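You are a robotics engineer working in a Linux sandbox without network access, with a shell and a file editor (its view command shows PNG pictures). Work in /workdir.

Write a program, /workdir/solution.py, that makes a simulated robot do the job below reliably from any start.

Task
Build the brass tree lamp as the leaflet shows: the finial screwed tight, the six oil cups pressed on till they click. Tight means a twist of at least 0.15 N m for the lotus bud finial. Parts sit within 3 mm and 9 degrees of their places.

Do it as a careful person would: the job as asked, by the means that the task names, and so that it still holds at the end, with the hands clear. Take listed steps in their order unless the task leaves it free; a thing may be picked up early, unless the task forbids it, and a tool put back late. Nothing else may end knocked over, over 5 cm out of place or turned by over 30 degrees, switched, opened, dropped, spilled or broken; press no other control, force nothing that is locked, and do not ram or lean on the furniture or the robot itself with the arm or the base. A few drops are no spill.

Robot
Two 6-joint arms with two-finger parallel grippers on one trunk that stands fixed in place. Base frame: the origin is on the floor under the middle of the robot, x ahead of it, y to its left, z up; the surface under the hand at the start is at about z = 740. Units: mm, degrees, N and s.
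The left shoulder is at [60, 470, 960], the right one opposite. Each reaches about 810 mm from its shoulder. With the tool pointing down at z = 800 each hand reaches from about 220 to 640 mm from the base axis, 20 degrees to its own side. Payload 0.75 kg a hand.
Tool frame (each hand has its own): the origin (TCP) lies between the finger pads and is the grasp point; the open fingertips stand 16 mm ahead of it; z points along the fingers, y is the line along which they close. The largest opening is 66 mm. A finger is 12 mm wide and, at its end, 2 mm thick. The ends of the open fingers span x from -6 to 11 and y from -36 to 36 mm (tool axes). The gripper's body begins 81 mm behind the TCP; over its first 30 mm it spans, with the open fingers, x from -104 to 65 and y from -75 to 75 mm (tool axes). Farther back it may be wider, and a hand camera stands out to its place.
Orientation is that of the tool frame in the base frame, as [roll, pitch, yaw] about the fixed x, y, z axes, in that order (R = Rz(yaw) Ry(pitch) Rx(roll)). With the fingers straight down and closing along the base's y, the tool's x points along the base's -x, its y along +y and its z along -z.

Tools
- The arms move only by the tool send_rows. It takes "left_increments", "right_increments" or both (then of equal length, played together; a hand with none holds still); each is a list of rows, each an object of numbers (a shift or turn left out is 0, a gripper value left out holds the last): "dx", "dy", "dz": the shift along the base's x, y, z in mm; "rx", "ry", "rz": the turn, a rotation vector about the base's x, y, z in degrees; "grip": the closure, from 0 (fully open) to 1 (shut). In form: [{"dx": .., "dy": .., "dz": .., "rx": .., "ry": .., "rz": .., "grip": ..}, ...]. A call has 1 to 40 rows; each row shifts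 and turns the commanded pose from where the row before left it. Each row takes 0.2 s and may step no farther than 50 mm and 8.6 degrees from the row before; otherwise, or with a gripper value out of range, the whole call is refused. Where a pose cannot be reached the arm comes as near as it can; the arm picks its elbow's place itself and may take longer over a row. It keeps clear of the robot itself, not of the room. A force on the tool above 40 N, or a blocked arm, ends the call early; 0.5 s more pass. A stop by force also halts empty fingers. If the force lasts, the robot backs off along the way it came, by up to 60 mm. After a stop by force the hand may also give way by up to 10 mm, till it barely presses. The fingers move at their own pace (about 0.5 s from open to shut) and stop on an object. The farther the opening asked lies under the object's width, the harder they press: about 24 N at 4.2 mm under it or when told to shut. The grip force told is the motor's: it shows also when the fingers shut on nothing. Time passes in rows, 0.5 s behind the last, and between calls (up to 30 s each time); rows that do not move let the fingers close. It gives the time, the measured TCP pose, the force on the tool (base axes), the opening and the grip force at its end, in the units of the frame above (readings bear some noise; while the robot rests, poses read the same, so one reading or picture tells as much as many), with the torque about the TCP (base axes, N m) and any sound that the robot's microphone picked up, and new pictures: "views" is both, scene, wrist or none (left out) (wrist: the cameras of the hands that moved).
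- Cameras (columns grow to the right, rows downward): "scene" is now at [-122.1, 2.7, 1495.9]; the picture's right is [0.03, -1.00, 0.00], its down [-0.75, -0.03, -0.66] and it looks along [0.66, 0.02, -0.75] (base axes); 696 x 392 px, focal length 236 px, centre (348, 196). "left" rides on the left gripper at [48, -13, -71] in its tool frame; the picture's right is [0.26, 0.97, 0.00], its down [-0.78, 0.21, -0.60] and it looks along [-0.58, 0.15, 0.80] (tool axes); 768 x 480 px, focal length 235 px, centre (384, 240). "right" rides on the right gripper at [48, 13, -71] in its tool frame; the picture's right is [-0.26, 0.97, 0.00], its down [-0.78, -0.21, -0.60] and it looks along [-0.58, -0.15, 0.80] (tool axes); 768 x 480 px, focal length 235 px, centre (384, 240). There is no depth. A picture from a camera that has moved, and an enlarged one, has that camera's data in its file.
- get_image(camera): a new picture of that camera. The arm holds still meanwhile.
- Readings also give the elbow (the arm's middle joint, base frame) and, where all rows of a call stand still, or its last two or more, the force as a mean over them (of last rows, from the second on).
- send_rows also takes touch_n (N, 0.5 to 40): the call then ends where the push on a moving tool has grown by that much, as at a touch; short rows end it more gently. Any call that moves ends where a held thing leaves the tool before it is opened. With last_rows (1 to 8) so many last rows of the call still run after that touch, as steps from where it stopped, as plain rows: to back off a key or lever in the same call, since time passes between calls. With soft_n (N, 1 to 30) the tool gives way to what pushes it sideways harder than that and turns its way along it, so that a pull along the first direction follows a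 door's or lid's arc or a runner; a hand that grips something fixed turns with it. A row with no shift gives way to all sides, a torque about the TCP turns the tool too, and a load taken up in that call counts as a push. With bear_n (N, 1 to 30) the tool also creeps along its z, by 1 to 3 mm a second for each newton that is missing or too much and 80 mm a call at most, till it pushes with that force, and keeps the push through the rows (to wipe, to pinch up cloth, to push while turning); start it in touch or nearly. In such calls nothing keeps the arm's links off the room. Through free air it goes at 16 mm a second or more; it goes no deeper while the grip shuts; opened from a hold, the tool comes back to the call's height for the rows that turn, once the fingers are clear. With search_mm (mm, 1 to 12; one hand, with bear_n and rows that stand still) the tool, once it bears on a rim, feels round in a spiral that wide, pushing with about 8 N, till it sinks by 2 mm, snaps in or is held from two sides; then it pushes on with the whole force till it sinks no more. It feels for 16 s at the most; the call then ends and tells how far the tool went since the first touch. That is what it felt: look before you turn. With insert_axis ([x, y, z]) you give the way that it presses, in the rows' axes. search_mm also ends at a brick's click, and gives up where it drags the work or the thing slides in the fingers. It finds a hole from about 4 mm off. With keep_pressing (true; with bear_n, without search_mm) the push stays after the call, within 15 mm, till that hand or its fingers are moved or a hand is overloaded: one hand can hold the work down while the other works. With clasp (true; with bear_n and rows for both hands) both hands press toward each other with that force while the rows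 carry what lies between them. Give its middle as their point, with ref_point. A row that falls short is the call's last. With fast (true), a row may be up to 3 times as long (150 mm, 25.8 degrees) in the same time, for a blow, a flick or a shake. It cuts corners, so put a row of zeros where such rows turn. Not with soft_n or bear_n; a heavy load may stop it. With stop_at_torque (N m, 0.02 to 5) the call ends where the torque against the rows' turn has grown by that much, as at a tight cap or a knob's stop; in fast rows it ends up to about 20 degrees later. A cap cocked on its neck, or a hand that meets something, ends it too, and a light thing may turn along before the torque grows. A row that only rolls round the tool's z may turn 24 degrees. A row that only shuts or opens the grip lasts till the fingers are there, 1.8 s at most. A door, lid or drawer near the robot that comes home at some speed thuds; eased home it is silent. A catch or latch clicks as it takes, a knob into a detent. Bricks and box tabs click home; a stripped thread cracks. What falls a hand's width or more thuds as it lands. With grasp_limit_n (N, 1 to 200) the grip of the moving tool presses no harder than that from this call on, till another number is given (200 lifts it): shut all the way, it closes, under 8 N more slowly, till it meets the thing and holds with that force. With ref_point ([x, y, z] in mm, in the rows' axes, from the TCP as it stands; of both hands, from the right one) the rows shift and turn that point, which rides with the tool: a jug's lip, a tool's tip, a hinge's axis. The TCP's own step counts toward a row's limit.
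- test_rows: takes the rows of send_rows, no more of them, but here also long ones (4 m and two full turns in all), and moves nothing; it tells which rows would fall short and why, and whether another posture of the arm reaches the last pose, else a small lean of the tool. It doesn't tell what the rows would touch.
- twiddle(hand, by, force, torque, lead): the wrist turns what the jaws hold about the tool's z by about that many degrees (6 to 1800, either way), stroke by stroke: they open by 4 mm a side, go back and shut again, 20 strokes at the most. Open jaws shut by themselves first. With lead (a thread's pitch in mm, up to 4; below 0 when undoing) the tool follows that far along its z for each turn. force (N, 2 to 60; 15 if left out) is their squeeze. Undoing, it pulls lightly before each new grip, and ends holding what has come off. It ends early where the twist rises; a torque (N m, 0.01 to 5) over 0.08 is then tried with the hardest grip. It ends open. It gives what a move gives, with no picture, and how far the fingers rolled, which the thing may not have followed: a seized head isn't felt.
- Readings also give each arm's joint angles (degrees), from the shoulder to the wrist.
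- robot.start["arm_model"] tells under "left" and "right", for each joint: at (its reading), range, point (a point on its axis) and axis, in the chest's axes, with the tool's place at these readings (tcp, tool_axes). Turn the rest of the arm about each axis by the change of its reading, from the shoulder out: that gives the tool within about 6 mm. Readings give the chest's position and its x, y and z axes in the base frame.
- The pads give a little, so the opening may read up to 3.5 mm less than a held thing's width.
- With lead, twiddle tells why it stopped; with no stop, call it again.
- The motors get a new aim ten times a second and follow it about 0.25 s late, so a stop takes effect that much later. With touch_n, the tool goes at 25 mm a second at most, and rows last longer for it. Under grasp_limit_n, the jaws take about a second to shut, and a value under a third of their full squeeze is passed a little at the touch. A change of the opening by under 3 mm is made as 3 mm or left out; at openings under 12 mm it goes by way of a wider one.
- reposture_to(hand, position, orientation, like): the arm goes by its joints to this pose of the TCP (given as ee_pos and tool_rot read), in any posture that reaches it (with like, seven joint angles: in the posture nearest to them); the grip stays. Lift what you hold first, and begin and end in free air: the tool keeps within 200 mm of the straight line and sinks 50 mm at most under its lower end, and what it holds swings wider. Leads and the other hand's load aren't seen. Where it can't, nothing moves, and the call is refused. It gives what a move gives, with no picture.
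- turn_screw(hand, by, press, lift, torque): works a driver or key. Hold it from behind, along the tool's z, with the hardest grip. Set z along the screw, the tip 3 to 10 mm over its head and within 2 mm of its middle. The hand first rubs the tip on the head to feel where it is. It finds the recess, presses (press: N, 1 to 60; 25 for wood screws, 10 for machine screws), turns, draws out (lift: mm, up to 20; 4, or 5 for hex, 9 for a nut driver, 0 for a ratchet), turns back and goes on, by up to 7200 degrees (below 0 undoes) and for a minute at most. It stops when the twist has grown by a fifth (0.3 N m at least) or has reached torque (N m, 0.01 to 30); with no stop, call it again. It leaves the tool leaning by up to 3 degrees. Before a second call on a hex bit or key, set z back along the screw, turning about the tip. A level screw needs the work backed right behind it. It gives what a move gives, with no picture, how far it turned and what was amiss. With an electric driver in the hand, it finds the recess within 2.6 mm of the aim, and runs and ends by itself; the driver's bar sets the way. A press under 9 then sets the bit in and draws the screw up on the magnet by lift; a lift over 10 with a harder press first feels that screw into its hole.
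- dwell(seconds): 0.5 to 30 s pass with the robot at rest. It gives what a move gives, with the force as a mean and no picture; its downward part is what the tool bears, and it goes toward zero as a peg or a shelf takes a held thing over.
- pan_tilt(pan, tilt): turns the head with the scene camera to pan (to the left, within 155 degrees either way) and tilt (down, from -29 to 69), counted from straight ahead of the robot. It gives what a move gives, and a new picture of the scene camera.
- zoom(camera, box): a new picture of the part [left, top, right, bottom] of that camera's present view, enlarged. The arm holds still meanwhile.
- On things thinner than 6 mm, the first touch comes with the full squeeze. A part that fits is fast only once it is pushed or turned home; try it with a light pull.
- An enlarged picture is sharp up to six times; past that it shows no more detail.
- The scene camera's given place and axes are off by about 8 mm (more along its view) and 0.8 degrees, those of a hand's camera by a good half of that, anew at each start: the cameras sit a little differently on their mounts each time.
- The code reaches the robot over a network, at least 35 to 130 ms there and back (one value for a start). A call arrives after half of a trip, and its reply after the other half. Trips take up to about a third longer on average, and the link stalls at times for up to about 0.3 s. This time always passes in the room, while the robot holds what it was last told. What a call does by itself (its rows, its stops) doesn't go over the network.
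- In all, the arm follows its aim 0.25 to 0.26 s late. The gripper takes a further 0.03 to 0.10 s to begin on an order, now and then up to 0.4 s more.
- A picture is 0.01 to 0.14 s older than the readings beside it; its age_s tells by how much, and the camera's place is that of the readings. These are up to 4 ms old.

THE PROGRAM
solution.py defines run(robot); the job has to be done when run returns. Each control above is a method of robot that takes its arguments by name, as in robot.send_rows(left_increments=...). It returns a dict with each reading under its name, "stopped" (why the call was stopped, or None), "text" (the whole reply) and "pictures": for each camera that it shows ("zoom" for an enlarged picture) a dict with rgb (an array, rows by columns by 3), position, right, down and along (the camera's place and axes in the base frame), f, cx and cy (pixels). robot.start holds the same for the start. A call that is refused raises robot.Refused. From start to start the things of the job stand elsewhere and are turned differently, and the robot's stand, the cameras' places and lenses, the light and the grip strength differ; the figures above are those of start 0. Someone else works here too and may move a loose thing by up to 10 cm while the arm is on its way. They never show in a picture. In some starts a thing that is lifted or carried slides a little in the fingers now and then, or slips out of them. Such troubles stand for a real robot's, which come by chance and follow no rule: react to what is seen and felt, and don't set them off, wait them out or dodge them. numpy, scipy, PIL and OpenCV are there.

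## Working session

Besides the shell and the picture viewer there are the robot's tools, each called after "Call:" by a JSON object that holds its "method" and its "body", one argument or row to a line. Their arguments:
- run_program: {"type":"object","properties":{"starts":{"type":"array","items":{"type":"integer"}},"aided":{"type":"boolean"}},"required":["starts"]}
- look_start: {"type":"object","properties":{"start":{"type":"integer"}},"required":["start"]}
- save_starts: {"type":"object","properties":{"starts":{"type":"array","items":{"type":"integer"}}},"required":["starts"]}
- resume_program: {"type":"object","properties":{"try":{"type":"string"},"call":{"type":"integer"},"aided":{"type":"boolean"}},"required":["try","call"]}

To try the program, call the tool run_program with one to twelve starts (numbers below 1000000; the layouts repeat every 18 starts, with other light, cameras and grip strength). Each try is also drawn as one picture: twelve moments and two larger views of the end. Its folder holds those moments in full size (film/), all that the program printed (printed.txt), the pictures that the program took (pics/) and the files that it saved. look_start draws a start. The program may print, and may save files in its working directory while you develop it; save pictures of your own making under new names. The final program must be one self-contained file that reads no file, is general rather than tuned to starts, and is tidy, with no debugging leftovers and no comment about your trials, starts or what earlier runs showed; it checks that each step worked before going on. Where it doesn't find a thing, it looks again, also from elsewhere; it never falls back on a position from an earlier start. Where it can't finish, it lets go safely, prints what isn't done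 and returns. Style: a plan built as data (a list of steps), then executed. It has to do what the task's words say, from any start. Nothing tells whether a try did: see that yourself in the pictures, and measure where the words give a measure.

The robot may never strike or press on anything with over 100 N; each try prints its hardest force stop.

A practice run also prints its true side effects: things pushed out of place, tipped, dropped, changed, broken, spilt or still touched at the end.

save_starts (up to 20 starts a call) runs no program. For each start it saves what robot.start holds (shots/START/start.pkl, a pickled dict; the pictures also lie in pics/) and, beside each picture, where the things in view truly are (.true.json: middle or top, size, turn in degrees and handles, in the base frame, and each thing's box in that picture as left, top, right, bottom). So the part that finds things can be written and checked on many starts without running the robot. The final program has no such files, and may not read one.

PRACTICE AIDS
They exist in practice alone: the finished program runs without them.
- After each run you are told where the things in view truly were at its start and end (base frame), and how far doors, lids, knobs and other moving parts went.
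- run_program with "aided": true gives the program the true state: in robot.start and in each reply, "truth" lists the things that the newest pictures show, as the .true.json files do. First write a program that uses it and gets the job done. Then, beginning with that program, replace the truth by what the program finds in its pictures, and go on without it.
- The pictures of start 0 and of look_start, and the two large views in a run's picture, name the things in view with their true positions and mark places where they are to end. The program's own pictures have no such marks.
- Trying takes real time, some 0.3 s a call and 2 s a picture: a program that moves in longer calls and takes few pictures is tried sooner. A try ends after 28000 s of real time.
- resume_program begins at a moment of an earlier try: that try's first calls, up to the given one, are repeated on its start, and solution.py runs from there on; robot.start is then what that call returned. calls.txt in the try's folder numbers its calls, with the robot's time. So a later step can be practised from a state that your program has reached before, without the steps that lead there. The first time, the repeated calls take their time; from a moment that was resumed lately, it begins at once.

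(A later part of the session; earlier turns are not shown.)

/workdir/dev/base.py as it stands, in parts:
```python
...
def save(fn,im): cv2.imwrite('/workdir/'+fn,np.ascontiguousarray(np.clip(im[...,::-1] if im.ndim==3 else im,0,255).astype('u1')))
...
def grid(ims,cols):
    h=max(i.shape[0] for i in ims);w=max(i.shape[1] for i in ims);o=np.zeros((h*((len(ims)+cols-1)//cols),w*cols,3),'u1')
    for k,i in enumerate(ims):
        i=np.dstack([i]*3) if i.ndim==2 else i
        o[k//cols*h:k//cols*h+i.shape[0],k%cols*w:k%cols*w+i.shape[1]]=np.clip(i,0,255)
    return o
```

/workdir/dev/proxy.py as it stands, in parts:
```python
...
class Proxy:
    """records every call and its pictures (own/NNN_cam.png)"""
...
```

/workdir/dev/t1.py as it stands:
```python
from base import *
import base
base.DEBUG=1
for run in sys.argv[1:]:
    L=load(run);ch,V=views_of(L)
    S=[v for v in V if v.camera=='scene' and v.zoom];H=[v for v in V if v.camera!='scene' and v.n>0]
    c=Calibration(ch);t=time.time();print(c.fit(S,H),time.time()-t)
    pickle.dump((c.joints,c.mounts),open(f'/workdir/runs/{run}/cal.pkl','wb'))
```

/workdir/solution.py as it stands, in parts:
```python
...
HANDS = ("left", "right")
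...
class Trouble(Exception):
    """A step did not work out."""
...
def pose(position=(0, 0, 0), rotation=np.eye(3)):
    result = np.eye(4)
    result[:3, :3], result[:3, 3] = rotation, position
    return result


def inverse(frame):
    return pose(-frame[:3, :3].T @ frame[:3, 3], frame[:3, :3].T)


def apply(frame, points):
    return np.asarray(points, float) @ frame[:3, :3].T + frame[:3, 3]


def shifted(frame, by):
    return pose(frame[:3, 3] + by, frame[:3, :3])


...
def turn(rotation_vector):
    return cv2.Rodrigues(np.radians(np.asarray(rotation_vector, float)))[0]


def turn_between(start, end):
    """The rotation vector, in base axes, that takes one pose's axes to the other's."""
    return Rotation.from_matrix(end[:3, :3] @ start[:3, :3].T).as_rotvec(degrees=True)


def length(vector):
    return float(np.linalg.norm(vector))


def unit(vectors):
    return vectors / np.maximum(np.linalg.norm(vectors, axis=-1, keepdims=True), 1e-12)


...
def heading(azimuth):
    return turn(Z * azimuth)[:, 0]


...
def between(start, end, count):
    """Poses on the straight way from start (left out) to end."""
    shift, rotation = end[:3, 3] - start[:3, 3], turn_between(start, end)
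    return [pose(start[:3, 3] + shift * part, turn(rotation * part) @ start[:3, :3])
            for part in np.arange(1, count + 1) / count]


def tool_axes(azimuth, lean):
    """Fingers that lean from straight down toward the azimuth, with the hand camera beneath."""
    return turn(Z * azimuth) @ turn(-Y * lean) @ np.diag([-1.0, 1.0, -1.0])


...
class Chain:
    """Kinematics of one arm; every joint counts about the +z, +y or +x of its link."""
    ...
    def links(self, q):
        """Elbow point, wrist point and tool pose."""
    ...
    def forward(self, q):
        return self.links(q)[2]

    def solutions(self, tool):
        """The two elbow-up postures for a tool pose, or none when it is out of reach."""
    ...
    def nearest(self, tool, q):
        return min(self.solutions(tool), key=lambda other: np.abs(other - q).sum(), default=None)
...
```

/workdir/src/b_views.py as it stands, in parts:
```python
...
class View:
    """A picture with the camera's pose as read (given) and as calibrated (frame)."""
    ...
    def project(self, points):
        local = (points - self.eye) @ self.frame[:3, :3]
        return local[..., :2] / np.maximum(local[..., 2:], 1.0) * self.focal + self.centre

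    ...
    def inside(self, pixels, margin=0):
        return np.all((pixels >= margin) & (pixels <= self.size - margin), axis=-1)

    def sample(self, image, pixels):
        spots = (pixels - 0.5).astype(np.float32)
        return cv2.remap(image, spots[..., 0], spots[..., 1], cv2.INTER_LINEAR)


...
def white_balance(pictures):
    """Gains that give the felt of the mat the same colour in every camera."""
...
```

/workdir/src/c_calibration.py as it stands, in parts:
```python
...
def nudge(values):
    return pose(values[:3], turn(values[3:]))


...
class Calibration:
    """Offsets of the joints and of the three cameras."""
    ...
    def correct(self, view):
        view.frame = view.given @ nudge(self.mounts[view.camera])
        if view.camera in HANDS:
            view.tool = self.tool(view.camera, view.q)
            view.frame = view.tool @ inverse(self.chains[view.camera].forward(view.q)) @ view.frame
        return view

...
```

```bash
cd /workdir
cat > src/d_rig.py <<'E'


# ---------------------------------------------------------------- moving and looking

ROW_KEYS = ("dx", "dy", "dz", "rx", "ry", "rz")
SAG = np.array([0.0, 0.17, 0.09, 0.5, 0.21, 0.0])  # degrees for each N m of weight on a joint
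FRICTION = np.array([0.15, 0.4, 0.38, 0.2, 0.25, 0.25])  # degrees that a joint trails its command
FRICTION_BY_LOAD = np.array([0.0, 0.08, 0.0, 0.0, 0.0, 0.0])
OPEN = 66.0


class Arm:
    """One arm's readings, and the commands that make up for its sag and friction."""

    def __init__(self, hand, start):
        self.hand, self.chain = hand, Chain(hand, start)
        self.q = np.delete(start[hand + "_joint angles"], 2) * self.chain.signs
        self.play = np.zeros(6)
        self.read(start)

    def read(self, reply):
        axes = Rotation.from_euler("xyz", reply[self.hand + "_tool_rot"], degrees=True).as_matrix()
        q = self.chain.nearest(pose(reply[self.hand + "_ee_pos"], axes), self.q)
        self.q = np.delete(reply[self.hand + "_joint angles"], 2) * self.chain.signs if q is None else q
        self.width = reply[self.hand + "_gripper_width"]
        self.force = np.array(reply[self.hand + "_force"])

    def sag_and_friction(self, q):
        elbow, wrist, tool = self.chain.links(q)
        shoulder, across = self.chain.shoulder, heading(q[0] + 90)
        masses = ((1, 0.8, shoulder + 0.7 * (elbow - shoulder)), (2, 0.73, elbow + 0.62 * (wrist - elbow)),
                  (4, 0.97, apply(tool, [-15, 0, -117])))
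        along = unit(wrist - elbow)
        joints = ((Z, shoulder), (across, shoulder), (across, elbow), (along, wrist),
                  (turn(along * q[3]) @ across, wrist), (tool[:3, 2], wrist))
        load = np.array([sum(np.cross(place - point, -Z * mass * 0.00981) @ axis
                             for last, mass, place in masses if last >= joint)
                         for joint, (axis, point) in enumerate(joints)])
        return SAG * load, FRICTION + FRICTION_BY_LOAD * np.abs(load)

    def rows(self, path):
        """Rows that bring the readings along a path of joint angles; also the friction's state after them."""
        sag, band = self.sag_and_friction(self.q)
        here, play = self.q, np.clip(self.play, -band, band)
        aim, rows = self.chain.forward(here - sag + play), []
        for q in path:
            sag, band = self.sag_and_friction(q)
            play = np.clip(play + (q - here) * 12, -band, band)
            goal = self.chain.forward(q - sag + play)
            step = np.concatenate([goal[:3, 3] - aim[:3, 3], turn_between(aim, goal)])
            rows.append(dict(zip(ROW_KEYS, step.tolist())))
            here, aim = q, goal
        return rows, play


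class Rig:
    """The robot, with poses and pictures put right by the calibration."""

    def __init__(self, robot):
        self.robot = robot
        self.arms = {hand: Arm(hand, robot.start) for hand in HANDS}
        self.calibration = Calibration({hand: arm.chain for hand, arm in self.arms.items()})
        self.gains = {camera: white_balance([picture["rgb"]])
                      for camera, picture in robot.start["pictures"].items()}
        self.lenses = {camera: self.view(camera, picture)
                       for camera, picture in robot.start["pictures"].items()}
        self.mounts = {hand: inverse(arm.chain.forward(arm.q)) @ self.lenses[hand].given
                       for hand, arm in self.arms.items()}

    def call(self, control, **arguments):
        reply = getattr(self.robot, control)(**arguments)
        if "left_ee_pos" in reply:
            for arm in self.arms.values():
                arm.read(reply)
        return reply

    def joints(self, hand):
        return self.arms[hand].q + self.calibration.joints[hand]

    def tool(self, hand):
        return self.arms[hand].chain.forward(self.joints(hand))

    def mount(self, hand):
        """The hand camera's pose in the tool's frame."""
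        return self.mounts[hand] @ nudge(self.calibration.mounts[hand])

    def view(self, camera, picture):
        q = self.arms[camera].q if camera in HANDS else None
        return self.calibration.correct(View(camera, picture, self.gains[camera], q))

    def look(self, camera):
        return self.view(camera, self.call("get_image", camera=camera)["pictures"][camera])

    def turn_head(self, pan, tilt):
        self.lenses["scene"] = self.view("scene", self.call("pan_tilt", pan=pan, tilt=tilt)["pictures"]["scene"])

    def lens(self, camera):
        """A view from where the camera is now, to aim with; its picture is an old one."""
        lens = self.lenses[camera]
        if camera in HANDS:
            lens.frame = self.tool(camera) @ self.mount(camera)
            return lens
        return self.calibration.correct(lens)

    def zoom(self, camera, points, margin):
        """An enlarged picture of these points and a margin round them; None where they are out of sight."""
        lens = self.lens(camera)
        depth, pixels = lens.depth(points).min(), lens.project(points)
        low, high = pixels.min(axis=0), pixels.max(axis=0)
        if depth < 20 or not lens.inside((low + high) / 2, 5):
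            return None
        share = np.clip(((high - low + 2 * margin * lens.focal / depth) / lens.size).max(), 1 / 6, 0.99)
        corner = np.clip((low + high - share * lens.size) / 2, 0, (1 - share) * lens.size)
        box = np.concatenate([corner, corner + share * lens.size]).tolist()
        return self.view(camera, self.call("zoom", camera=camera, box=box)["pictures"]["zoom"])

    def play(self, paths, rest=1, **options):
        """Takes the arms along paths of true joint angles, a row for each; returns the last reply."""
        count = max(map(len, paths.values())) + rest
        paths = {hand: list(path) + [path[-1]] * (count - len(path)) for hand, path in paths.items()}
        for first in range(0, count, 40):
            rows, plans = {}, {}
            for hand, path in paths.items():
                wanted = np.array(path[first:first + 40]) - self.calibration.joints[hand]
                rows[hand + "_increments"], play = self.arms[hand].rows(wanted)
                plans[hand] = play + wanted[-1]
            reply = self.call("send_rows", **rows, **options)
            for hand, plan in plans.items():
                arm = self.arms[hand]
                arm.play = np.zeros(6) if reply["stopped"] else plan - arm.q
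            if reply["stopped"]:
                break
        return reply

    def sweep(self, hand, corners, pace=1.0):
        """Rows along straight lines in joint space, starting and ending gently."""
        corners = np.array([self.joints(hand)] + list(corners))
        fine = np.concatenate([np.linspace(a, b, 20, endpoint=False) for a, b in zip(corners, corners[1:])]
                              + [corners[-1:]])
        tools = [self.arms[hand].chain.forward(q) for q in fine]
        rows = np.cumsum([1e-9] + [max(length(b[:3, 3] - a[:3, 3]) / 30, length(turn_between(a, b)) / 6.0, 1e-9)
                                   for a, b in zip(tools, tools[1:])]) / pace
        steps = np.ones(int(rows[-1]) + 2)
        steps[[0, -1]] = 0.5
        marks = np.cumsum(steps) / steps.sum() * rows[-1]
        return np.column_stack([np.interp(marks, rows, fine[:, joint]) for joint in range(6)])

    def line(self, hand, goal, step=12.0):
        """Rows along the straight line to a tool pose."""
        start, q, path = self.tool(hand), self.joints(hand), []
        count = max(length(goal[:3, 3] - start[:3, 3]) / step, length(turn_between(start, goal)) / 5)
        for tool in between(start, goal, int(count) + 1):
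            q = self.arms[hand].chain.nearest(tool, q)
            if q is None:
                raise Trouble("a pose is out of reach")
            path.append(q)
        return path

    def settle(self, hand, goal, within=0.6, tries=6, **options):
        """Goes to a tool pose, correcting until the readings are there; returns the last reply."""
        for _ in range(tries):
            reply = self.play({hand: self.line(hand, goal)}, **options)
            tool = self.tool(hand)
            if DEBUG: print('   settle',(tool-goal)[:3,3].round(1),(self.joints(hand)-self.arms[hand].chain.nearest(goal,self.joints(hand))).round(2),reply['stopped'])
            if reply["stopped"] or (length(goal[:3, 3] - tool[:3, 3]) < within
                                    and length(turn_between(tool, goal)) < 0.5 + within):
                break
        return reply

    def grip(self, hand, width, **options):
        """Opens or shuts the fingers to a width; returns the opening that they come to."""
        rows = [{"grip": float(np.clip(1 - width / OPEN, 0, 1))}, {"dx": 0.0}]
        self.call("send_rows", **{hand + "_increments": rows}, **options)
        return self.arms[hand].width
E
cat > build.py <<'E'
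import sys,glob,re
src=''.join(open(f).read() for f in sorted(glob.glob('/workdir/src/*.py')))
if len(sys.argv)>1:
    src+='\n'+open('/workdir/dev/devtools.py').read()+'\n'+open('/workdir/dev/'+sys.argv[1]+'.py').read()
else:
    src=''.join(l for l in src.splitlines(True) if 'DEBUG' not in l)
open('/workdir/solution.py','w').write(src)
E
cat > dev/devtools.py <<'E'
import sys,os,pickle,time,json,traceback
sys.path.insert(0,'/workdir/dev')
from proxy import Proxy
np.set_printoptions(precision=2,suppress=True,linewidth=200)
START=int(os.getcwd().split('start')[-1].split('_')[0])
_log=open('log.txt','w');_print=print
def print(*a,**k): _print(*a,**k,file=_log,flush=True)
def cached_rig(robot):
    rig=Rig(Proxy(robot));rig.calibration.joints,rig.calibration.mounts=pickle.load(open(f'/workdir/runs/007_start{START}/cal.pkl','rb'));return rig
def snap(rig,name,view,**kw):
    if view is not None: pickle.dump(dict(view.__dict__,rgb=np.clip(view.rgb,0,255).astype('u1'),tools={h:rig.tool(h) for h in HANDS},widths={h:rig.arms[h].width for h in HANDS},**kw),open(f'v_{name}.pkl','wb'))
    else: print('no view',name)
    return view
def go(rig,pace=1,**goals):
    r=rig.play({h:rig.sweep(h,[rig.arms[h].chain.solutions(t)[0] for t in (T if isinstance(T,list) else [T])],pace) for h,T in goals.items()})
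    if r['stopped']: print('STOPPED',r['stopped'])
    return r
def P(x,y,z,az,lean,roll=0): return pose([x,y,z],tool_axes(az,lean)@turn(Z*roll))
def true_things():
    T={}
    for c in ['scene','left','right']:
        for t in json.load(open(f'/workdir/shots/{START%18}/pics/000_{c}.true.json'))['things']: T[(t['name'],tuple(t['centre']))]=t
    return list(T.values())
E
cat >> dev/base.py <<'E'
def snaps(run,pat='*'):
    out={}
    for f in sorted(glob.glob(f'/workdir/runs/{run}/v_{pat}.pkl')):
        v=View.__new__(View);v.__dict__=pickle.load(open(f,'rb'));v.rgb=v.rgb.astype('f4');out[f.split('/v_')[1][:-4]]=v
    return out
E
cat > dev/exp2.py <<'E'
DEBUG=1
def run(robot):
    rig=cached_rig(robot)
    go(rig,left=P(280,480,1080,0,0),right=P(280,-480,1080,0,0));rig.turn_head(0,50)
    go(rig,right=P(330,-190,1080,75,55))
    for i,(az,roll) in enumerate([(0,0),(-90,0),(-180,0),(45,0),(-45,0),(-135,0)]):
        T=P(300,130,1050,az,0);go(rig,left=T);print(i);rig.settle('left',T,within=.3)
        for w in (66,20):
            print(rig.grip('left',w))
            pts=apply(rig.tool('left'),[[x,y,z] for x in(-105,65) for y in(-75,75) for z in (20,-200)])
            snap(rig,f'{i}_{w}_r',rig.zoom('right',pts,5));snap(rig,f'{i}_{w}_s',rig.zoom('scene',pts,5))
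            pts=apply(rig.tool('left'),[[0,y,z] for y in(-40,40) for z in (20,-80)])
            snap(rig,f'{i}_{w}_rf',rig.zoom('right',pts,5))
    for w in (66,50,40,30,20,10,0): print(rig.grip('left',w));snap(rig,f'own{w}',rig.look('left'))
    T=P(400,250,1000,-50,52);go(rig,left=T);rig.settle('left',T,within=.3)
    for k in range(1,7):
        print('down',k);rig.settle('left',shifted(T,-Z*30*k),within=.5,tries=3)
    T=shifted(T,-Z*180)
    for d in ([2,0,0],[0,2,0],[-2,0,0],[0,-1,0],[0,0,1],[1,1,0]): print(d);rig.settle('left',shifted(T,d),within=.3)
E
python3 build.py exp2
```

```text
(no output)
```

Call:
{"method": "run_program", "body": {
  "starts": [5]
}}

```text
start 5: the program ran to its end; ended at 153 s after 158 calls; force stops 0; side effects: none; picture: runs/008_start5/film.png
truly, at the start (base frame, mm): tree lamp foot middle [529.0, 3.0, 864.0], turned -111.0 degrees; brass drip plate middle [590.0, -155.0, 758.0], turned -90.0 degrees; brass spacer bead middle [579.0, 367.0, 762.0], turned 76.0 degrees; long cross arm middle [510.0, 145.0, 761.0], turned 0.0 degrees; brass spacer bead middle [454.0, 306.0, 762.0], turned -139.0 degrees; middle cross arm middle [525.0, 215.0, 761.0], turned 0.0 degrees; brass spacer bead middle [497.0, 360.0, 762.0], turned -101.0 degrees; short cross arm middle [605.0, 294.0, 761.0], turned 179.0 degrees; brass spacer bead middle [349.0, 269.0, 762.0], turned 77.0 degrees; brass top bowl middle [584.0, -285.0, 757.0], turned 18.0 degrees; lotus bud finial middle [584.0, -368.0, 762.0], turned -72.0 degrees; brass oil cup middle [416.0, -393.0, 755.0], turned 0.0 degrees; brass oil cup middle [466.0, -262.0, 762.0], turned 42.0 degrees; brass oil cup middle [473.0, -402.0, 754.0], turned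 -101.0 degrees; brass oil cup middle [468.0, -189.0, 762.0], turned -30.0 degrees; brass oil cup middle [389.0, -17.0, 762.0], turned -154.0 degrees
truly, at the end (base frame, mm): tree lamp foot middle [529.0, 3.0, 864.0], turned -111.0 degrees; brass drip plate middle [590.0, -155.0, 758.0], turned -90.0 degrees; brass spacer bead middle [579.0, 367.0, 762.0], turned 76.0 degrees; long cross arm middle [510.0, 145.0, 761.0], turned 0.0 degrees; brass spacer bead middle [454.0, 306.0, 762.0], turned -139.0 degrees; middle cross arm middle [525.0, 215.0, 761.0], turned 0.0 degrees; brass spacer bead middle [497.0, 360.0, 762.0], turned -101.0 degrees; short cross arm middle [605.0, 294.0, 761.0], turned 179.0 degrees; brass spacer bead middle [349.0, 269.0, 762.0], turned 77.0 degrees; brass top bowl middle [584.0, -285.0, 757.0], turned 18.0 degrees; lotus bud finial middle [584.0, -368.0, 762.0], turned -72.0 degrees; brass oil cup middle [416.0, -393.0, 755.0], turned 0.0 degrees; brass oil cup middle [466.0, -262.0, 762.0], turned 42.0 degrees; brass oil cup middle [473.0, -402.0, 754.0], turned -101.0 degrees; brass oil cup middle [468.0, -189.0, 762.0], turned -30.0 degrees; brass oil cup middle [389.0, -17.0, 762.0], turned -154.0 degrees
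```

```bash
cd /workdir && cat runs/008_start5/log.txt | cut -c1-100; cat > dev/t3.py <<'E'
from base import *
S=snaps('008_start5');ims=[]
def overlay(v,T,plane):
    im=np.clip((v.rgb/255)**.55*255,0,255).astype('u1').copy()
    for a in range(-100,101,20):
        p=v.project(apply(T,[[a,0,z] if plane=='x' else [0,a,z] for z in(20,-200)]));cv2.line(im,*[tuple(x.round().astype(int)) for x in p],(255,0,0) if a else (0,255,0),1)
    for z in range(-200,21,20):
        p=v.project(apply(T,[[a,0,z] if plane=='x' else [0,a,z] for a in(-100,100)]));cv2.line(im,*[tuple(x.round().astype(int)) for x in p],(255,0,0) if z else (0,255,0),1)
    return im
for k in ['0_66_r','1_66_r','2_66_r','1_20_rf']:
    v=S[k];ims.append(overlay(v,v.tools['left'],'y' if k[0]=='1' else 'x'))
save('m.png',grid(ims,2))
E
cd dev; python3 t3.py
```

```text
0
   settle [0.5 0.1 0.2] [ 0.08 -0.02 -0.02 -0.05 -0.05 -0.1 ] None
   settle [ 0.4 -0.1  0.2] [ 0.06 -0.   -0.04 -0.05 -0.05  0.17] None
   settle [ 0.2 -0.  -0.2] [ 0.01  0.01  0.01  0.01 -0.04  0.13] None
66.0
20.2
1
   settle [ 1.1 -1.   2. ] [ 0.03  0.2  -0.67  0.03  0.32 -0.14] None
   settle [-0.4 -0.5 -2.4] [ 0.05  0.09  0.34 -0.29 -0.35  0.16] None
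   settle [-0.9 -0.2 -0.8] [-0.01  0.05  0.1  -0.23  0.02 -0.1 ] None
   settle [0.8 0.3 0.7] [ 0.04  0.05 -0.21  0.15  0.17 -0.03] None
   settle [ 0.3 -0.1  0.8] [ 0.02  0.05 -0.22  0.01  0.16  0.14] None
   settle [-0.4 -0.3 -1.1] [-0.01 -0.02  0.24 -0.13 -0.25  0.1 ] None
66.0
20.0
2
   settle [1.  0.5 0.1] [ 0.07 -0.06  0.06  0.17 -0.14  0.08] None
   settle [-0.2 -0.5 -0.6] [-0.1   0.1  -0.04  0.07 -0.    0.01] None
   settle [-0.7 -0.7 -0.5] [-0.03  0.15 -0.11 -0.23  0.12 -0.22] None
   settle [-0.   0.2 -1.2] [-0.02  0.01  0.21  0.07 -0.16  0.29] None
   settle [-0.6 -0.2 -0.7] [ 0.08 -0.03  0.19 -0.35 -0.15  0.09] None
   settle [0.4 0.1 1.3] [ 0.03 -0.07 -0.16  0.03  0.08 -0.15] None
66.0
20.5
3
   settle [ 1.1  1.4 -1.7] [ 0.05  0.16  0.1   0.37  0.12 -0.02] None
   settle [ 1.  -0.2  0.4] [ 0.08  0.1  -0.22  0.03  0.05  0.2 ] None
   settle [-0.  -0.8  1. ] [-0.09  0.02 -0.22  0.04  0.03  0.04] None
   settle [-0.5  0.1  0.1] [ 0.03 -0.14  0.19 -0.17 -0.14 -0.06] None
   settle [-0.3  0.3  0. ] [-0.13 -0.19  0.26  0.24 -0.21  0.09] None
   settle [-0.8 -0.2  0.9] [-0.16  0.05 -0.24  0.1   0.34 -0.13] None
66.0
20.0
4
   settle [-0.2  0.6  0. ] [-0.03 -0.02  0.03  0.1   0.14  0.09] None
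   settle [-0.   0.3  0.5] [ 0.01 -0.02 -0.07  0.01  0.12 -0.17] None
   settle [ 0.8 -0.6 -1.1] [ 0.01 -0.    0.21  0.06 -0.48  0.12] None
   settle [ 0.3 -0.5 -0.2] [-0.03 -0.    0.04  0.04 -0.2   0.08] None
   settle [ 0.4 -0.6 -0.1] [-0.03  0.03 -0.03  0.04 -0.17 -0.11] None
   settle [-0.4  1.5 -0.2] [ 0.14 -0.    0.03 -0.14  0.38 -0.04] None
66.0
20.0
5
   settle [-0.9  0.9 -1.3] [-0.07 -0.02  0.27  0.07  0.08  0.35] None
   settle [-0.3 -0.3 -0.7] [-0.02  0.02  0.1  -0.08 -0.11  0.19] None
   settle [0.9 0.5 0.7] [ 0.08 -0.01 -0.12  0.13  0.08 -0.1 ] None
   settle [0.5 0.2 0.8] [ 0.01 -0.01 -0.15  0.13  0.1  -0.07] None
   settle [-0.  -0.5 -0.1] [-0.11 -0.03  0.05  0.14 -0.18 -0.09] None
   settle [-1.  -1.2 -0.3] [-0.08  0.    0.06 -0.27 -0.18 -0.07] None
66.0
20.2
66.0
50.0
40.0
30.0
20.0
10.0
0.0
   settle [-0.   0.9  2.4] [ 0.04 -0.5   0.41 -1.35 -0.54  1.03] None
   settle [-0.1  1.7 -2.3] [ 0.07  0.03  0.27  0.35 -0.29  0.02] None
   settle [-0.3 -0.7 -0.1] [-0.16  0.    0.05 -0.1  -0.16 -0.02] None
   settle [-0.2 -0.7  1. ] [-0.12 -0.05 -0.24  0.84  0.19 -0.4 ] None
   settle [ 1.  -0.6  1.4] [-0.02  0.03 -0.18 -0.26 -0.06  0.32] None
   settle [-0.   0.2 -0.5] [-0.    0.04 -0.03  0.34  0.02 -0.32] None
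down 1
   settle [1.3 1.8 0.1] [ 0.27  0.   -0.21  1.21  0.04 -1.31] None
   settle [1.  0.6 0.3] [ 0.17  0.04  0.1  -1.27 -0.06  1.45] None
   settle [-1.2 -0.2 -1.4] [-0.02  0.06  0.08  0.41  0.2  -0.31] None
down 2
   settle [ 0.3 -0.1 -1. ] [-0.01  0.19 -0.04 -0.15 -0.02  0.01] None
   settle [-0.1  0.2 -1.7] [-0.01  0.2   0.07 -0.26 -0.06  0.47] None
   settle [-0.3 -0.1 -1.2] [ 0.01  0.15  0.05 -0.18  0.08  0.07] None
down 3
   settle [-1.2  0.7  1.8] [ 0.12 -0.47  0.4  -0.58  0.29  0.76] None
   settle [-2.  -0.2 -2.1] [-0.12  0.12  0.36 -0.75  0.16  0.94] None
   settle [-0.1 -0.3 -0.8] [-0.16  0.09 -0.06  0.13 -0.27 -0.56] None
down 4
   settle [ 0.6 -0.2 -0.2] [ 0.09  0.14 -0.19  0.49  0.05 -0.43] None
   settle [-0.7  0.4 -1.1] [ 0.09  0.07 -0.04  0.96 -0.1  -0.82] None
   settle [-0.3  0.6 -0.6] [-0.    0.02  0.16 -0.55 -0.01  0.72] None
down 5
   settle [1.1 0.4 0.7] [ 0.08 -0.04 -0.07 -0.19 -0.02  0.17] None
   settle [-2.4 -0.6 -1.3] [-0.05  0.07  0.18  0.62  0.16 -0.65] None
   settle [ 1.   1.3 -0.2] [ 0.19  0.06 -0.01 -0.23  0.01  0.15] None
down 6
   settle [ 0.3  0.1 -1.8] [-0.16  0.34 -0.06 -0.81 -0.01  0.54] None
   settle [ 0.2 -0.2 -1.6] [-0.15  0.36 -0.05 -0.72  0.13  0.54] None
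   settle [-0.9  0.2  0.1] [-0.13 -0.17  0.17 -0.28 -0.18  0.2 ] None
[2, 0, 0]
   settle [-1.6 -0.5  0.5] [ 0.04 -0.11  0.22  0.46  0.34 -0.4 ] None
   settle [ 0.1 -0.8  0.7] [-0.03  0.01 -0.01 -0.07  0.28  0.19] None
   settle [ 0.  -0.2 -0.1] [ 0.1   0.05 -0.1   0.52  0.02 -0.03] None
[0, 2, 0]
   settle [ 0.9  0.  -0.3] [ 0.1   0.05 -0.3   0.64 -0.37 -0.5 ] None
   settle [-0.1  0.1 -0. ] [-0.13 -0.09  0.04 -0.37 -0.24  0.19] None
[-2, 0, 0]
   settle [-0.3  0.2  0.2] [-0.12 -0.11  0.13 -0.5  -0.09  0.39] None
   settle [ 0.1 -0.2  0.9] [-0.17 -0.14  0.12 -0.75  0.04  0.48] None
   settle [-0.  -0.5  1.2] [-0.04 -0.13  0.08 -0.11  0.21  0.08] None
   settle [0.5 0.1 1.2] [ 0.09 -0.12  0.04 -0.06  0.19  0.04] None
   settle [-0.8  0.2 -0.4] [-0.02 -0.08  0.04  0.26 -0.25 -0.43] None
   settle [ 0.5  1.1 -0.3] [ 0.29  0.02 -0.09  0.62 -0.11 -0.49] None
[0, -1, 0]
   settle [0.3 1.2 0.1] [ 0.24 -0.06  0.04  0.26 -0.01 -0.15] None
   settle [ 0.5  0.2 -0.5] [ 0.13  0.14 -0.13  0.3   0.01 -0.3 ] None
   settle [ 0.1 -0.8 -0.6] [-0.14  0.17 -0.11 -0.19 -0.    0.39] None
   settle [-0.1  0.2 -0.5] [-0.05  0.08  0.05 -0.37  0.03  0.43] None
   settle [-0.6  0.1 -0.5] [ 0.09  0.08  0.04  0.34  0.12 -0.07] None
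   settle [0.5 0.3 1. ] [ 0.04 -0.18  0.01 -0.06 -0.08  0.18] None
[0, 0, 1]
   settle [-1.  -0.6 -0.8] [-0.16  0.08  0.04 -0.09 -0.04  0.07] None
   settle [0.1 0.1 1.1] [ 0.14 -0.2  -0.03  0.61 -0.06 -0.84] None
   settle [ 1.5 -0.1  2.2] [ 0.04 -0.17 -0.01 -0.43  0.28  0.82] None
   settle [-0.4 -0.1  0.4] [-0.03 -0.08  0.09 -0.06  0.07  0.08] None
   settle [-0.4  0.8 -0.5] [ 0.03 -0.02  0.12 -0.17 -0.08 -0.  ] None
   settle [ 0.6 -1.   0.5] [-0.04 -0.02 -0.26  0.51 -0.21 -0.38] None
[1, 1, 0]
   settle [ 1.4 -0.6  1.6] [-0.05 -0.08 -0.11 -0.39  0.15  0.24] None
   settle [ 0.   0.4 -0. ] [ 0.21  0.04 -0.    0.46  0.17 -0.32] None
   settle [-0.1  0.9 -0.4] [ 0.2   0.04  0.06  0.21  0.1  -0.03] None
   settle [-0.3  0.1 -0.4] [-0.09  0.03  0.09 -0.44  0.    0.21] None
   settle [ 1.   1.1 -0.4] [ 0.11 -0.01 -0.12  0.   -0.38 -0.43] None
   settle [-0.9 -1.1 -0.7] [-0.24  0.04 -0.06  0.08 -0.25 -0.04] None
```

View /workdir/m.png

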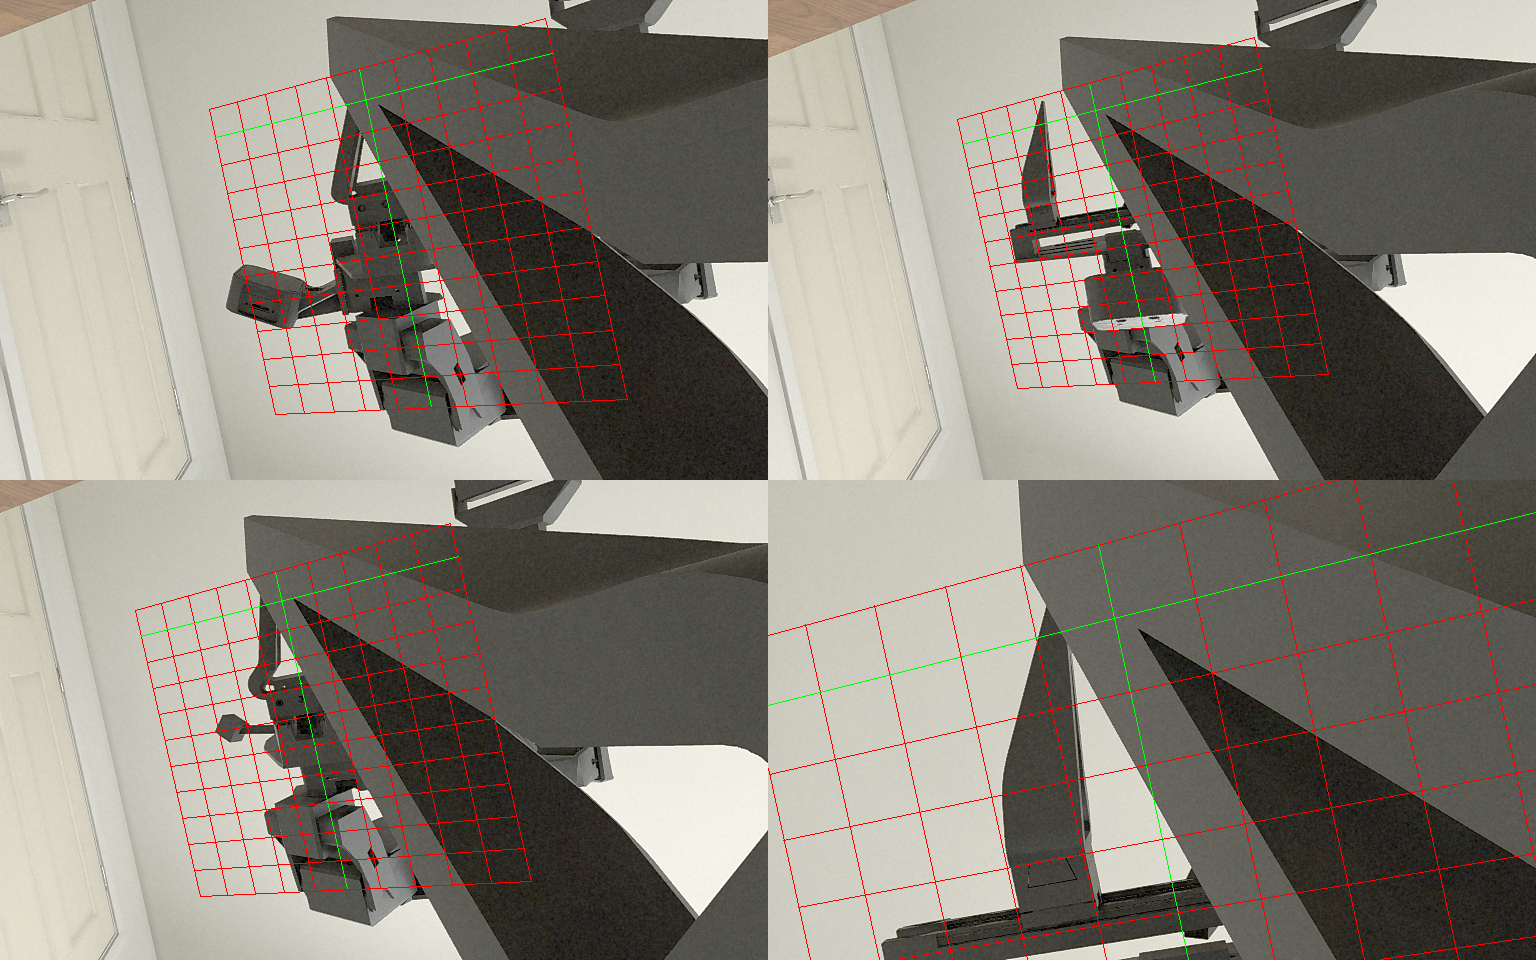

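```bash
cd /workdir && cat > dev/exp2.py <<'E'
def run(robot):
    rig=cached_rig(robot)
    go(rig,left=P(280,480,1080,0,0),right=P(280,-480,1080,0,0));rig.turn_head(0,50)
    go(rig,right=P(330,-120,1150,85,83))
    for i,(az,roll) in enumerate([(0,0),(-90,0),(-180,0),(-45,0)]):
        T=P(330,170,1050,az,0);go(rig,left=T)
        for w in (66,20):
            rig.grip('left',w)
            pts=apply(rig.tool('left'),[[x,y,z] for x in(-105,65) for y in(-75,75) for z in (20,-170)])
            snap(rig,f'{i}_{w}_r',rig.zoom('right',pts,5))
    go(rig,right=P(280,-480,1080,0,0))
    T=P(450,150,990,-50,52);go(rig,left=T);a=rig.arms['left']
    for name,row,n in [('zero',{'dx':0},5),('x',{'dx':.4},25),('-z',{'dz':-.4},25),('y',{'dy':.4},15)]:
        for k in range(n):
            q=a.q;p=rig.tool('left')[:3,3];rig.call('send_rows',left_increments=[row,{'dx':0}]);print(name,a.q-q,rig.tool('left')[:3,3]-p)
    for k in range(4):
        q=a.q;rig.call('dwell',seconds=2);print('dwell',a.q-q)
E
python3 build.py exp2
```

```text
(no output)
```

Call:
{"method": "run_program", "body": {
  "starts": [5]
}}

```text
start 5: the program ran to its end; ended at 123 s after 99 calls; force stops 0; side effects: none; picture: runs/009_start5/film.png
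truly, at the start (base frame, mm): tree lamp foot middle [529.0, 3.0, 864.0], turned -111.0 degrees; brass drip plate middle [590.0, -155.0, 758.0], turned -90.0 degrees; brass spacer bead middle [579.0, 367.0, 762.0], turned 76.0 degrees; long cross arm middle [510.0, 145.0, 761.0], turned 0.0 degrees; brass spacer bead middle [454.0, 306.0, 762.0], turned -139.0 degrees; middle cross arm middle [525.0, 215.0, 761.0], turned 0.0 degrees; brass spacer bead middle [497.0, 360.0, 762.0], turned -101.0 degrees; short cross arm middle [605.0, 294.0, 761.0], turned 179.0 degrees; brass spacer bead middle [349.0, 269.0, 762.0], turned 77.0 degrees; brass top bowl middle [584.0, -285.0, 757.0], turned 18.0 degrees; lotus bud finial middle [584.0, -368.0, 762.0], turned -72.0 degrees; brass oil cup middle [416.0, -393.0, 755.0], turned 0.0 degrees; brass oil cup middle [466.0, -262.0, 762.0], turned 42.0 degrees; brass oil cup middle [473.0, -402.0, 754.0], turned -101.0 degrees; brass oil cup middle [468.0, -189.0, 762.0], turned -30.0 degrees; brass oil cup middle [389.0, -17.0, 762.0], turned -154.0 degrees
truly, at the end (base frame, mm): tree lamp foot middle [529.0, 3.0, 864.0], turned -111.0 degrees; brass drip plate middle [590.0, -155.0, 758.0], turned -90.0 degrees; brass spacer bead middle [579.0, 367.0, 762.0], turned 76.0 degrees; long cross arm middle [510.0, 145.0, 761.0], turned 0.0 degrees; brass spacer bead middle [454.0, 306.0, 762.0], turned -139.0 degrees; middle cross arm middle [525.0, 215.0, 761.0], turned 0.0 degrees; brass spacer bead middle [497.0, 360.0, 762.0], turned -101.0 degrees; short cross arm middle [605.0, 294.0, 761.0], turned 179.0 degrees; brass spacer bead middle [349.0, 269.0, 762.0], turned 77.0 degrees; brass top bowl middle [584.0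, -285.0, 757.0], turned 18.0 degrees; lotus bud finial middle [584.0, -368.0, 762.0], turned -72.0 degrees; brass oil cup middle [416.0, -393.0, 755.0], turned 0.0 degrees; brass oil cup middle [466.0, -262.0, 762.0], turned 42.0 degrees; brass oil cup middle [473.0, -402.0, 754.0], turned -101.0 degrees; brass oil cup middle [468.0, -189.0, 762.0], turned -30.0 degrees; brass oil cup middle [389.0, -17.0, 762.0], turned -154.0 degrees
```

```bash
cd /workdir && cat runs/009_start5/log.txt | cut -c1-100; cd dev; cat > t3.py <<'E'
from base import *
S=snaps('009_start5');ims=[]
for k,pl in [('0_66_r','x'),('1_66_r','y'),('2_66_r','x'),('1_20_r','y')]:
    v=S[k];T=v.tools['left'];a,z=np.meshgrid(np.arange(-120,100,.35),np.arange(-150,25,.35))
    pts=np.dstack([a,0*a,z] if pl=='x' else [0*a,a,z]);im=v.sample(v.rgb,v.project(apply(T,pts)));im=np.clip((im/255)**.55*255,0,255).astype('u1').copy()
    for g in range(-120,100,20): cv2.line(im,(int((g+120)/.35),0),(int((g+120)/.35),999),(255,0,0) if g else (0,255,0))
    for g in range(-140,25,20): cv2.line(im,(0,int((g+150)/.35)),(999,int((g+150)/.35)),(255,0,0) if g else (0,255,0))
    ims.append(im);print(apply(inverse(T),v.eye))
save('m.png',grid(ims,2))
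E
python3 t3.py
```

```text
zero [ 0.03 -0.02  0.03 -0.06  0.01  0.08] [-0.   0.2  0. ]
zero [ 0.02 -0.02  0.05 -0.11 -0.01  0.12] [-0.1  0.2 -0.1]
zero [ 0.01 -0.02  0.    0.02  0.02 -0.01] [-0.   0.1  0.1]
zero [ 0.03 -0.02  0.03  0.09 -0.05 -0.13] [ 0.2  0.4 -0. ]
zero [ 0.   -0.03  0.02  0.02  0.01 -0.02] [-0.1  0.1  0.1]
x [ 0.03 -0.01 -0.01  0.4   0.05 -0.24] [ 0.09  0.4  -0.1 ]
x [ 0.17 -0.02 -0.   -0.38  0.01  0.4 ] [0.9  0.91 0.41]
x [-0.03 -0.03 -0.06  0.8   0.01 -0.8 ] [0.09 0.2  0.19]
x [ 0.01 -0.01  0.01 -0.33 -0.05  0.31] [ 0.1 -0.1  0.3]
x [ 0.12  0.06 -0.18  0.15  0.14 -0.04] [1.  0.3 0.5]
x [ 0.11 -0.08 -0.12 -0.11  0.04  0.05] [0.9  0.31 1.61]
x [ 0.03 -0.03 -0.01 -0.26 -0.    0.25] [0.2 0.  0.5]
x [-0.02 -0.01 -0.09  0.3   0.06 -0.32] [ 0.1 -0.2  0.5]
x [-0.   -0.01 -0.07  0.22  0.05 -0.23] [ 0.1 -0.1  0.4]
x [ 0.01  0.02 -0.04 -0.3  -0.03  0.29] [ 0.3 -0.2  0.3]
x [ 0.01  0.   -0.09  0.22  0.06 -0.22] [ 0.2 -0.1  0.4]
x [ 0.08 -0.01 -0.   -0.34 -0.03  0.49] [0.5  0.31 0.4 ]
x [ 0.05 -0.03  0.01 -0.18 -0.07  0.13] [0.4  0.31 0.4 ]
x [ 0.06  0.02 -0.07 -0.13  0.14  0.21] [ 0.2  -0.    0.21]
x [ 0.01  0.   -0.09  0.22  0.06 -0.22] [ 0.2 -0.1  0.4]
x [-0.   -0.02  0.02 -0.29 -0.07  0.33] [ 0.1  -0.09  0.3 ]
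x [ 0.01  0.   -0.09  0.22  0.06 -0.22] [ 0.2 -0.1  0.4]
x [ 0.12 -0.02 -0.11 -0.17  0.11  0.2 ] [0.7  0.3  0.91]
x [ 0.13 -0.01 -0.13 -0.17  0.12  0.2 ] [0.8  0.3  0.91]
x [ 0.    0.01 -0.08  0.17  0.05 -0.17] [ 0.2 -0.1  0.3]
x [ 0.05 -0.   -0.17  0.23  0.01 -0.23] [0.9  0.11 1.1 ]
x [ 0.    0.01 -0.08  0.16  0.05 -0.17] [ 0.2 -0.1  0.3]
x [ 0.01 -0.    0.02 -0.36 -0.06  0.35] [ 0.11 -0.1   0.2 ]
x [-0.01  0.01 -0.01  0.03 -0.01 -0.04] [ 0.  -0.1 -0. ]
x [ 0.08  0.06 -0.3   0.38  0.24 -0.19] [ 0.89 -0.2   1.11]
-z [ 0.02 -0.   -0.03 -0.29  0.02  0.15] [ 0.1  -0.2   0.41]
-z [ 0.    0.03 -0.06  0.07  0.02 -0.07] [ 0.2 -0.1  0.1]
-z [ 0.04 -0.04  0.09 -0.49 -0.06  0.49] [0.01 0.2  0.1 ]
-z [ 0.    0.03 -0.06  0.07  0.02 -0.07] [ 0.2 -0.1  0.1]
-z [ 0.    0.01 -0.04 -0.39  0.04  0.42] [ 0.01 -0.4   0.41]
-z [ 0.01  0.04  0.03 -0.46 -0.13  0.58] [ 0.31 -0.09 -0.1 ]
-z [ 0.04  0.02  0.01 -0.61  0.05  0.61] [ 0.01 -0.2   0.11]
-z [ 0.    0.01 -0.05  0.41  0.07 -0.39] [-0.01  0.1  -0.1 ]
-z [ 0.    0.02  0.02 -0.1  -0.02  0.1 ] [ 0.   0.  -0.2]
-z [-0.02  0.    0.05 -0.58 -0.21  0.48] [ 0.31 -0.19  0.3 ]
-z [ 0.01  0.02  0.04 -0.18 -0.03  0.19] [ 0.   0.1 -0.3]
-z [-0.03  0.04  0.01 -0.09 -0.05  0.08] [ 0.  -0.2 -0.3]
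-z [ 0.01  0.02  0.04 -0.18 -0.03  0.19] [ 0.   0.1 -0.3]
-z [-0.01  0.03 -0.05  0.4   0.05 -0.39] [-0.  -0.  -0.2]
-z [ 0.01  0.03  0.06 -0.27 -0.05  0.29] [ 0.   0.1 -0.5]
-z [ 0.03  0.14 -0.01 -0.83 -0.06  0.95] [ 0.41 -0.39 -0.49]
-z [-0.01 -0.03  0.1  -0.03 -0.12 -0.02] [-0.1   0.3  -0.31]
-z [ 0.02  0.05  0.04 -0.73 -0.02  0.78] [ 0.01 -0.3  -0.19]
-z [-0.01  0.06 -0.02 -0.12 -0.01  0.06] [ 0.1 -0.2 -0.3]
-z [ 0.    0.03 -0.03  0.33  0.05 -0.31] [-0.   0.1 -0.3]
-z [-0.02  0.    0.08 -0.06 -0.13  0.01] [ 0.    0.2  -0.41]
-z [ 0.07  0.06  0.01 -0.88  0.09  1.08] [ 0.11 -0.2  -0.09]
-z [-0.02 -0.01  0.1   0.06 -0.21 -0.18] [ 0.1   0.41 -0.41]
-z [-0.03  0.    0.08 -0.2  -0.09  0.25] [-0.2  0.  -0.4]
-z [-0.01  0.04 -0.03  0.32  0.03 -0.3 ] [-0.  -0.  -0.4]
y [ 0.04  0.05  0.05 -0.84  0.01  0.84] [ 0.01 -0.2  -0.29]
y [ 0.02  0.01  0.01  0.25  0.02 -0.15] [-0.   0.3 -0.4]
y [ 0.12  0.01  0.04 -0.2  -0.    0.16] [ 0.5  0.8 -0.3]
y [ 0.01  0.02  0.04 -0.19 -0.03  0.2 ] [ 0.   0.1 -0.3]
y [ 0.02  0.03  0.02 -0.19 -0.02  0.21] [ 0.1  0.1 -0.3]
y [ 0.03  0.01  0.2  -0.78 -0.03  0.87] [-0.49  0.2  -0.99]
y [ 0.   -0.    0.06  0.34 -0.1  -0.25] [ 0.09  0.5  -0.51]
y [ 0.13 -0.01  0.03  0.08  0.16 -0.11] [ 0.1   0.79 -0.39]
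y [ 0.04 -0.    0.07 -0.24 -0.01  0.27] [ 0.   0.3 -0.3]
y [ 0.01  0.01 -0.03  0.37  0.06 -0.34] [-0.01  0.2  -0.2 ]
y [ 0.11  0.03  0.09 -0.54 -0.22  0.61] [ 0.9   0.92 -0.3 ]
y [ 0.06  0.01  0.02 -0.33  0.11  0.36] [-0.1   0.1  -0.19]
y [ 0.    0.02 -0.04  0.4   0.05 -0.38] [-0.01  0.1  -0.2 ]
y [ 0.05 -0.03  0.1  -0.14 -0.08  0.12] [ 0.1  0.6 -0.3]
y [ 0.06  0.02  0.03 -0.38  0.1   0.41] [-0.09  0.1  -0.29]
dwell [-0.02 -0.06  0.1   0.36 -0.07 -0.39]
dwell [ 0.07  0.03  0.06 -0.51  0.09  0.56]
dwell [-0.05  0.04 -0.04  0.55 -0.06 -0.61]
dwell [ 0.07  0.01  0.05 -0.4   0.11  0.45]
[  18.52 -368.44  -61.49]
[-368.09  -21.97  -53.9 ]
[-14.11 369.63 -56.98]
[-367.98  -21.88  -52.95]
```

View /workdir/m.png

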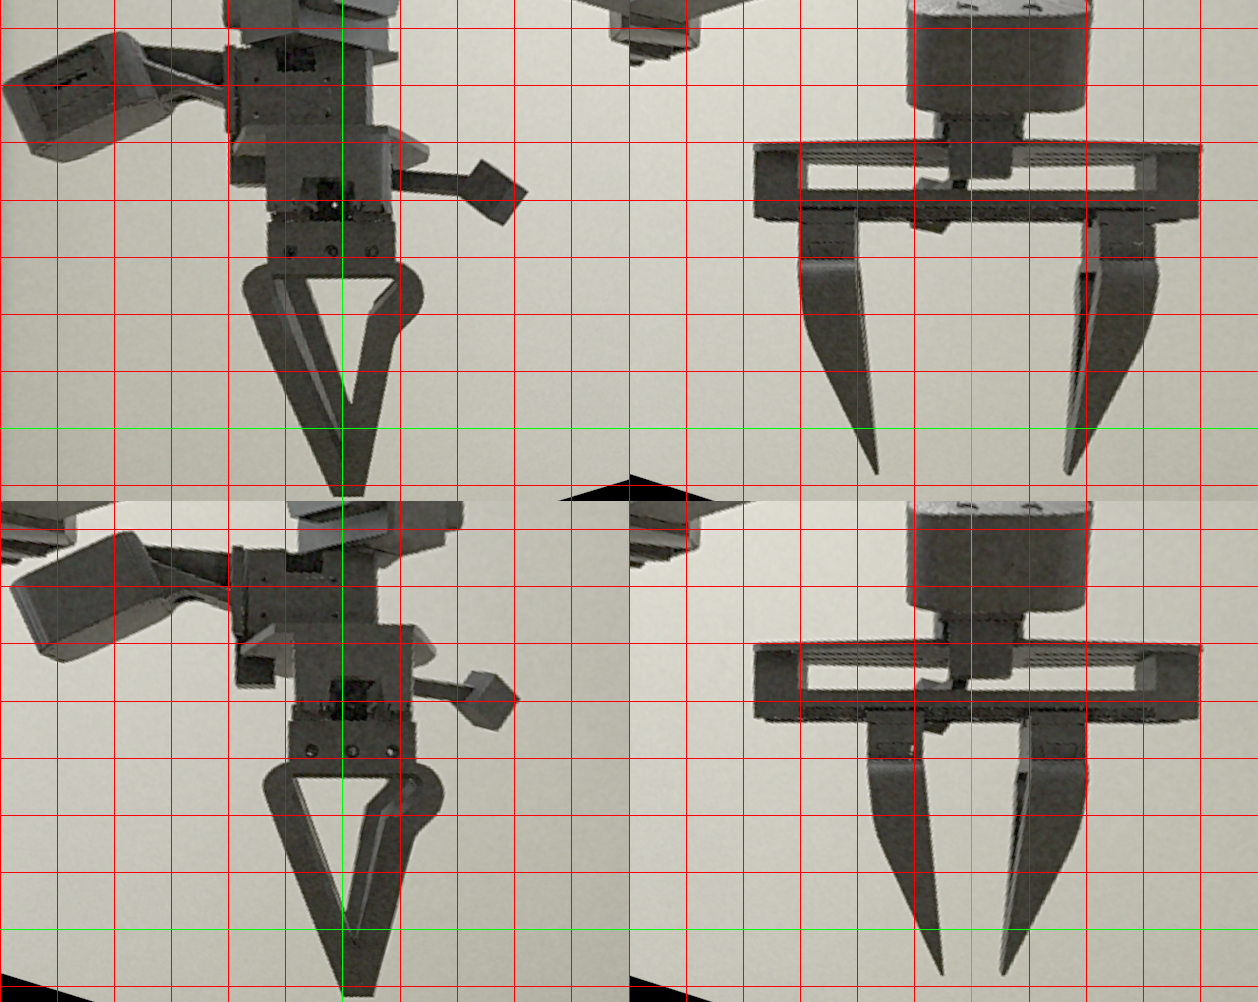

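```bash
cd /workdir
cat > dev/exp2.py <<'E'
def run(robot):
    rig=cached_rig(robot)
    go(rig,left=P(280,480,1080,0,0),right=P(280,-480,1080,0,0))
    go(rig,left=P(420,250,1020,-70,50),right=P(420,-250,900,-10,50))
    rng=np.random.default_rng(0);aim={h:rig.arms[h].q.copy() for h in HANDS};base={h:aim[h].copy() for h in HANDS};D=[]
    for k in range(120):
        rows={}
        for h in HANDS:
            d=rng.normal(0,1,6)*[.2,.6,.4,.3,.3,.3]*(rng.random(6)<.7)-(aim[h]-base[h])*.1;c=rig.arms[h].chain;a,b=c.forward(aim[h]),c.forward(aim[h]+d);aim[h]=aim[h]+d
            rows[h+'_increments']=[dict(zip(ROW_KEYS,np.r_[(b-a)[:3,3],turn_between(a,b)].tolist()))]+[{'dx':0}]*(k//40)
        r=rig.call('send_rows',**rows);D.append([np.r_[aim[h],rig.arms[h].q,np.delete(r[h+'_joint angles'],2)*rig.arms[h].chain.signs] for h in HANDS])
    np.save('D.npy',D)
E
python3 build.py exp2
```

```text
(no output)
```

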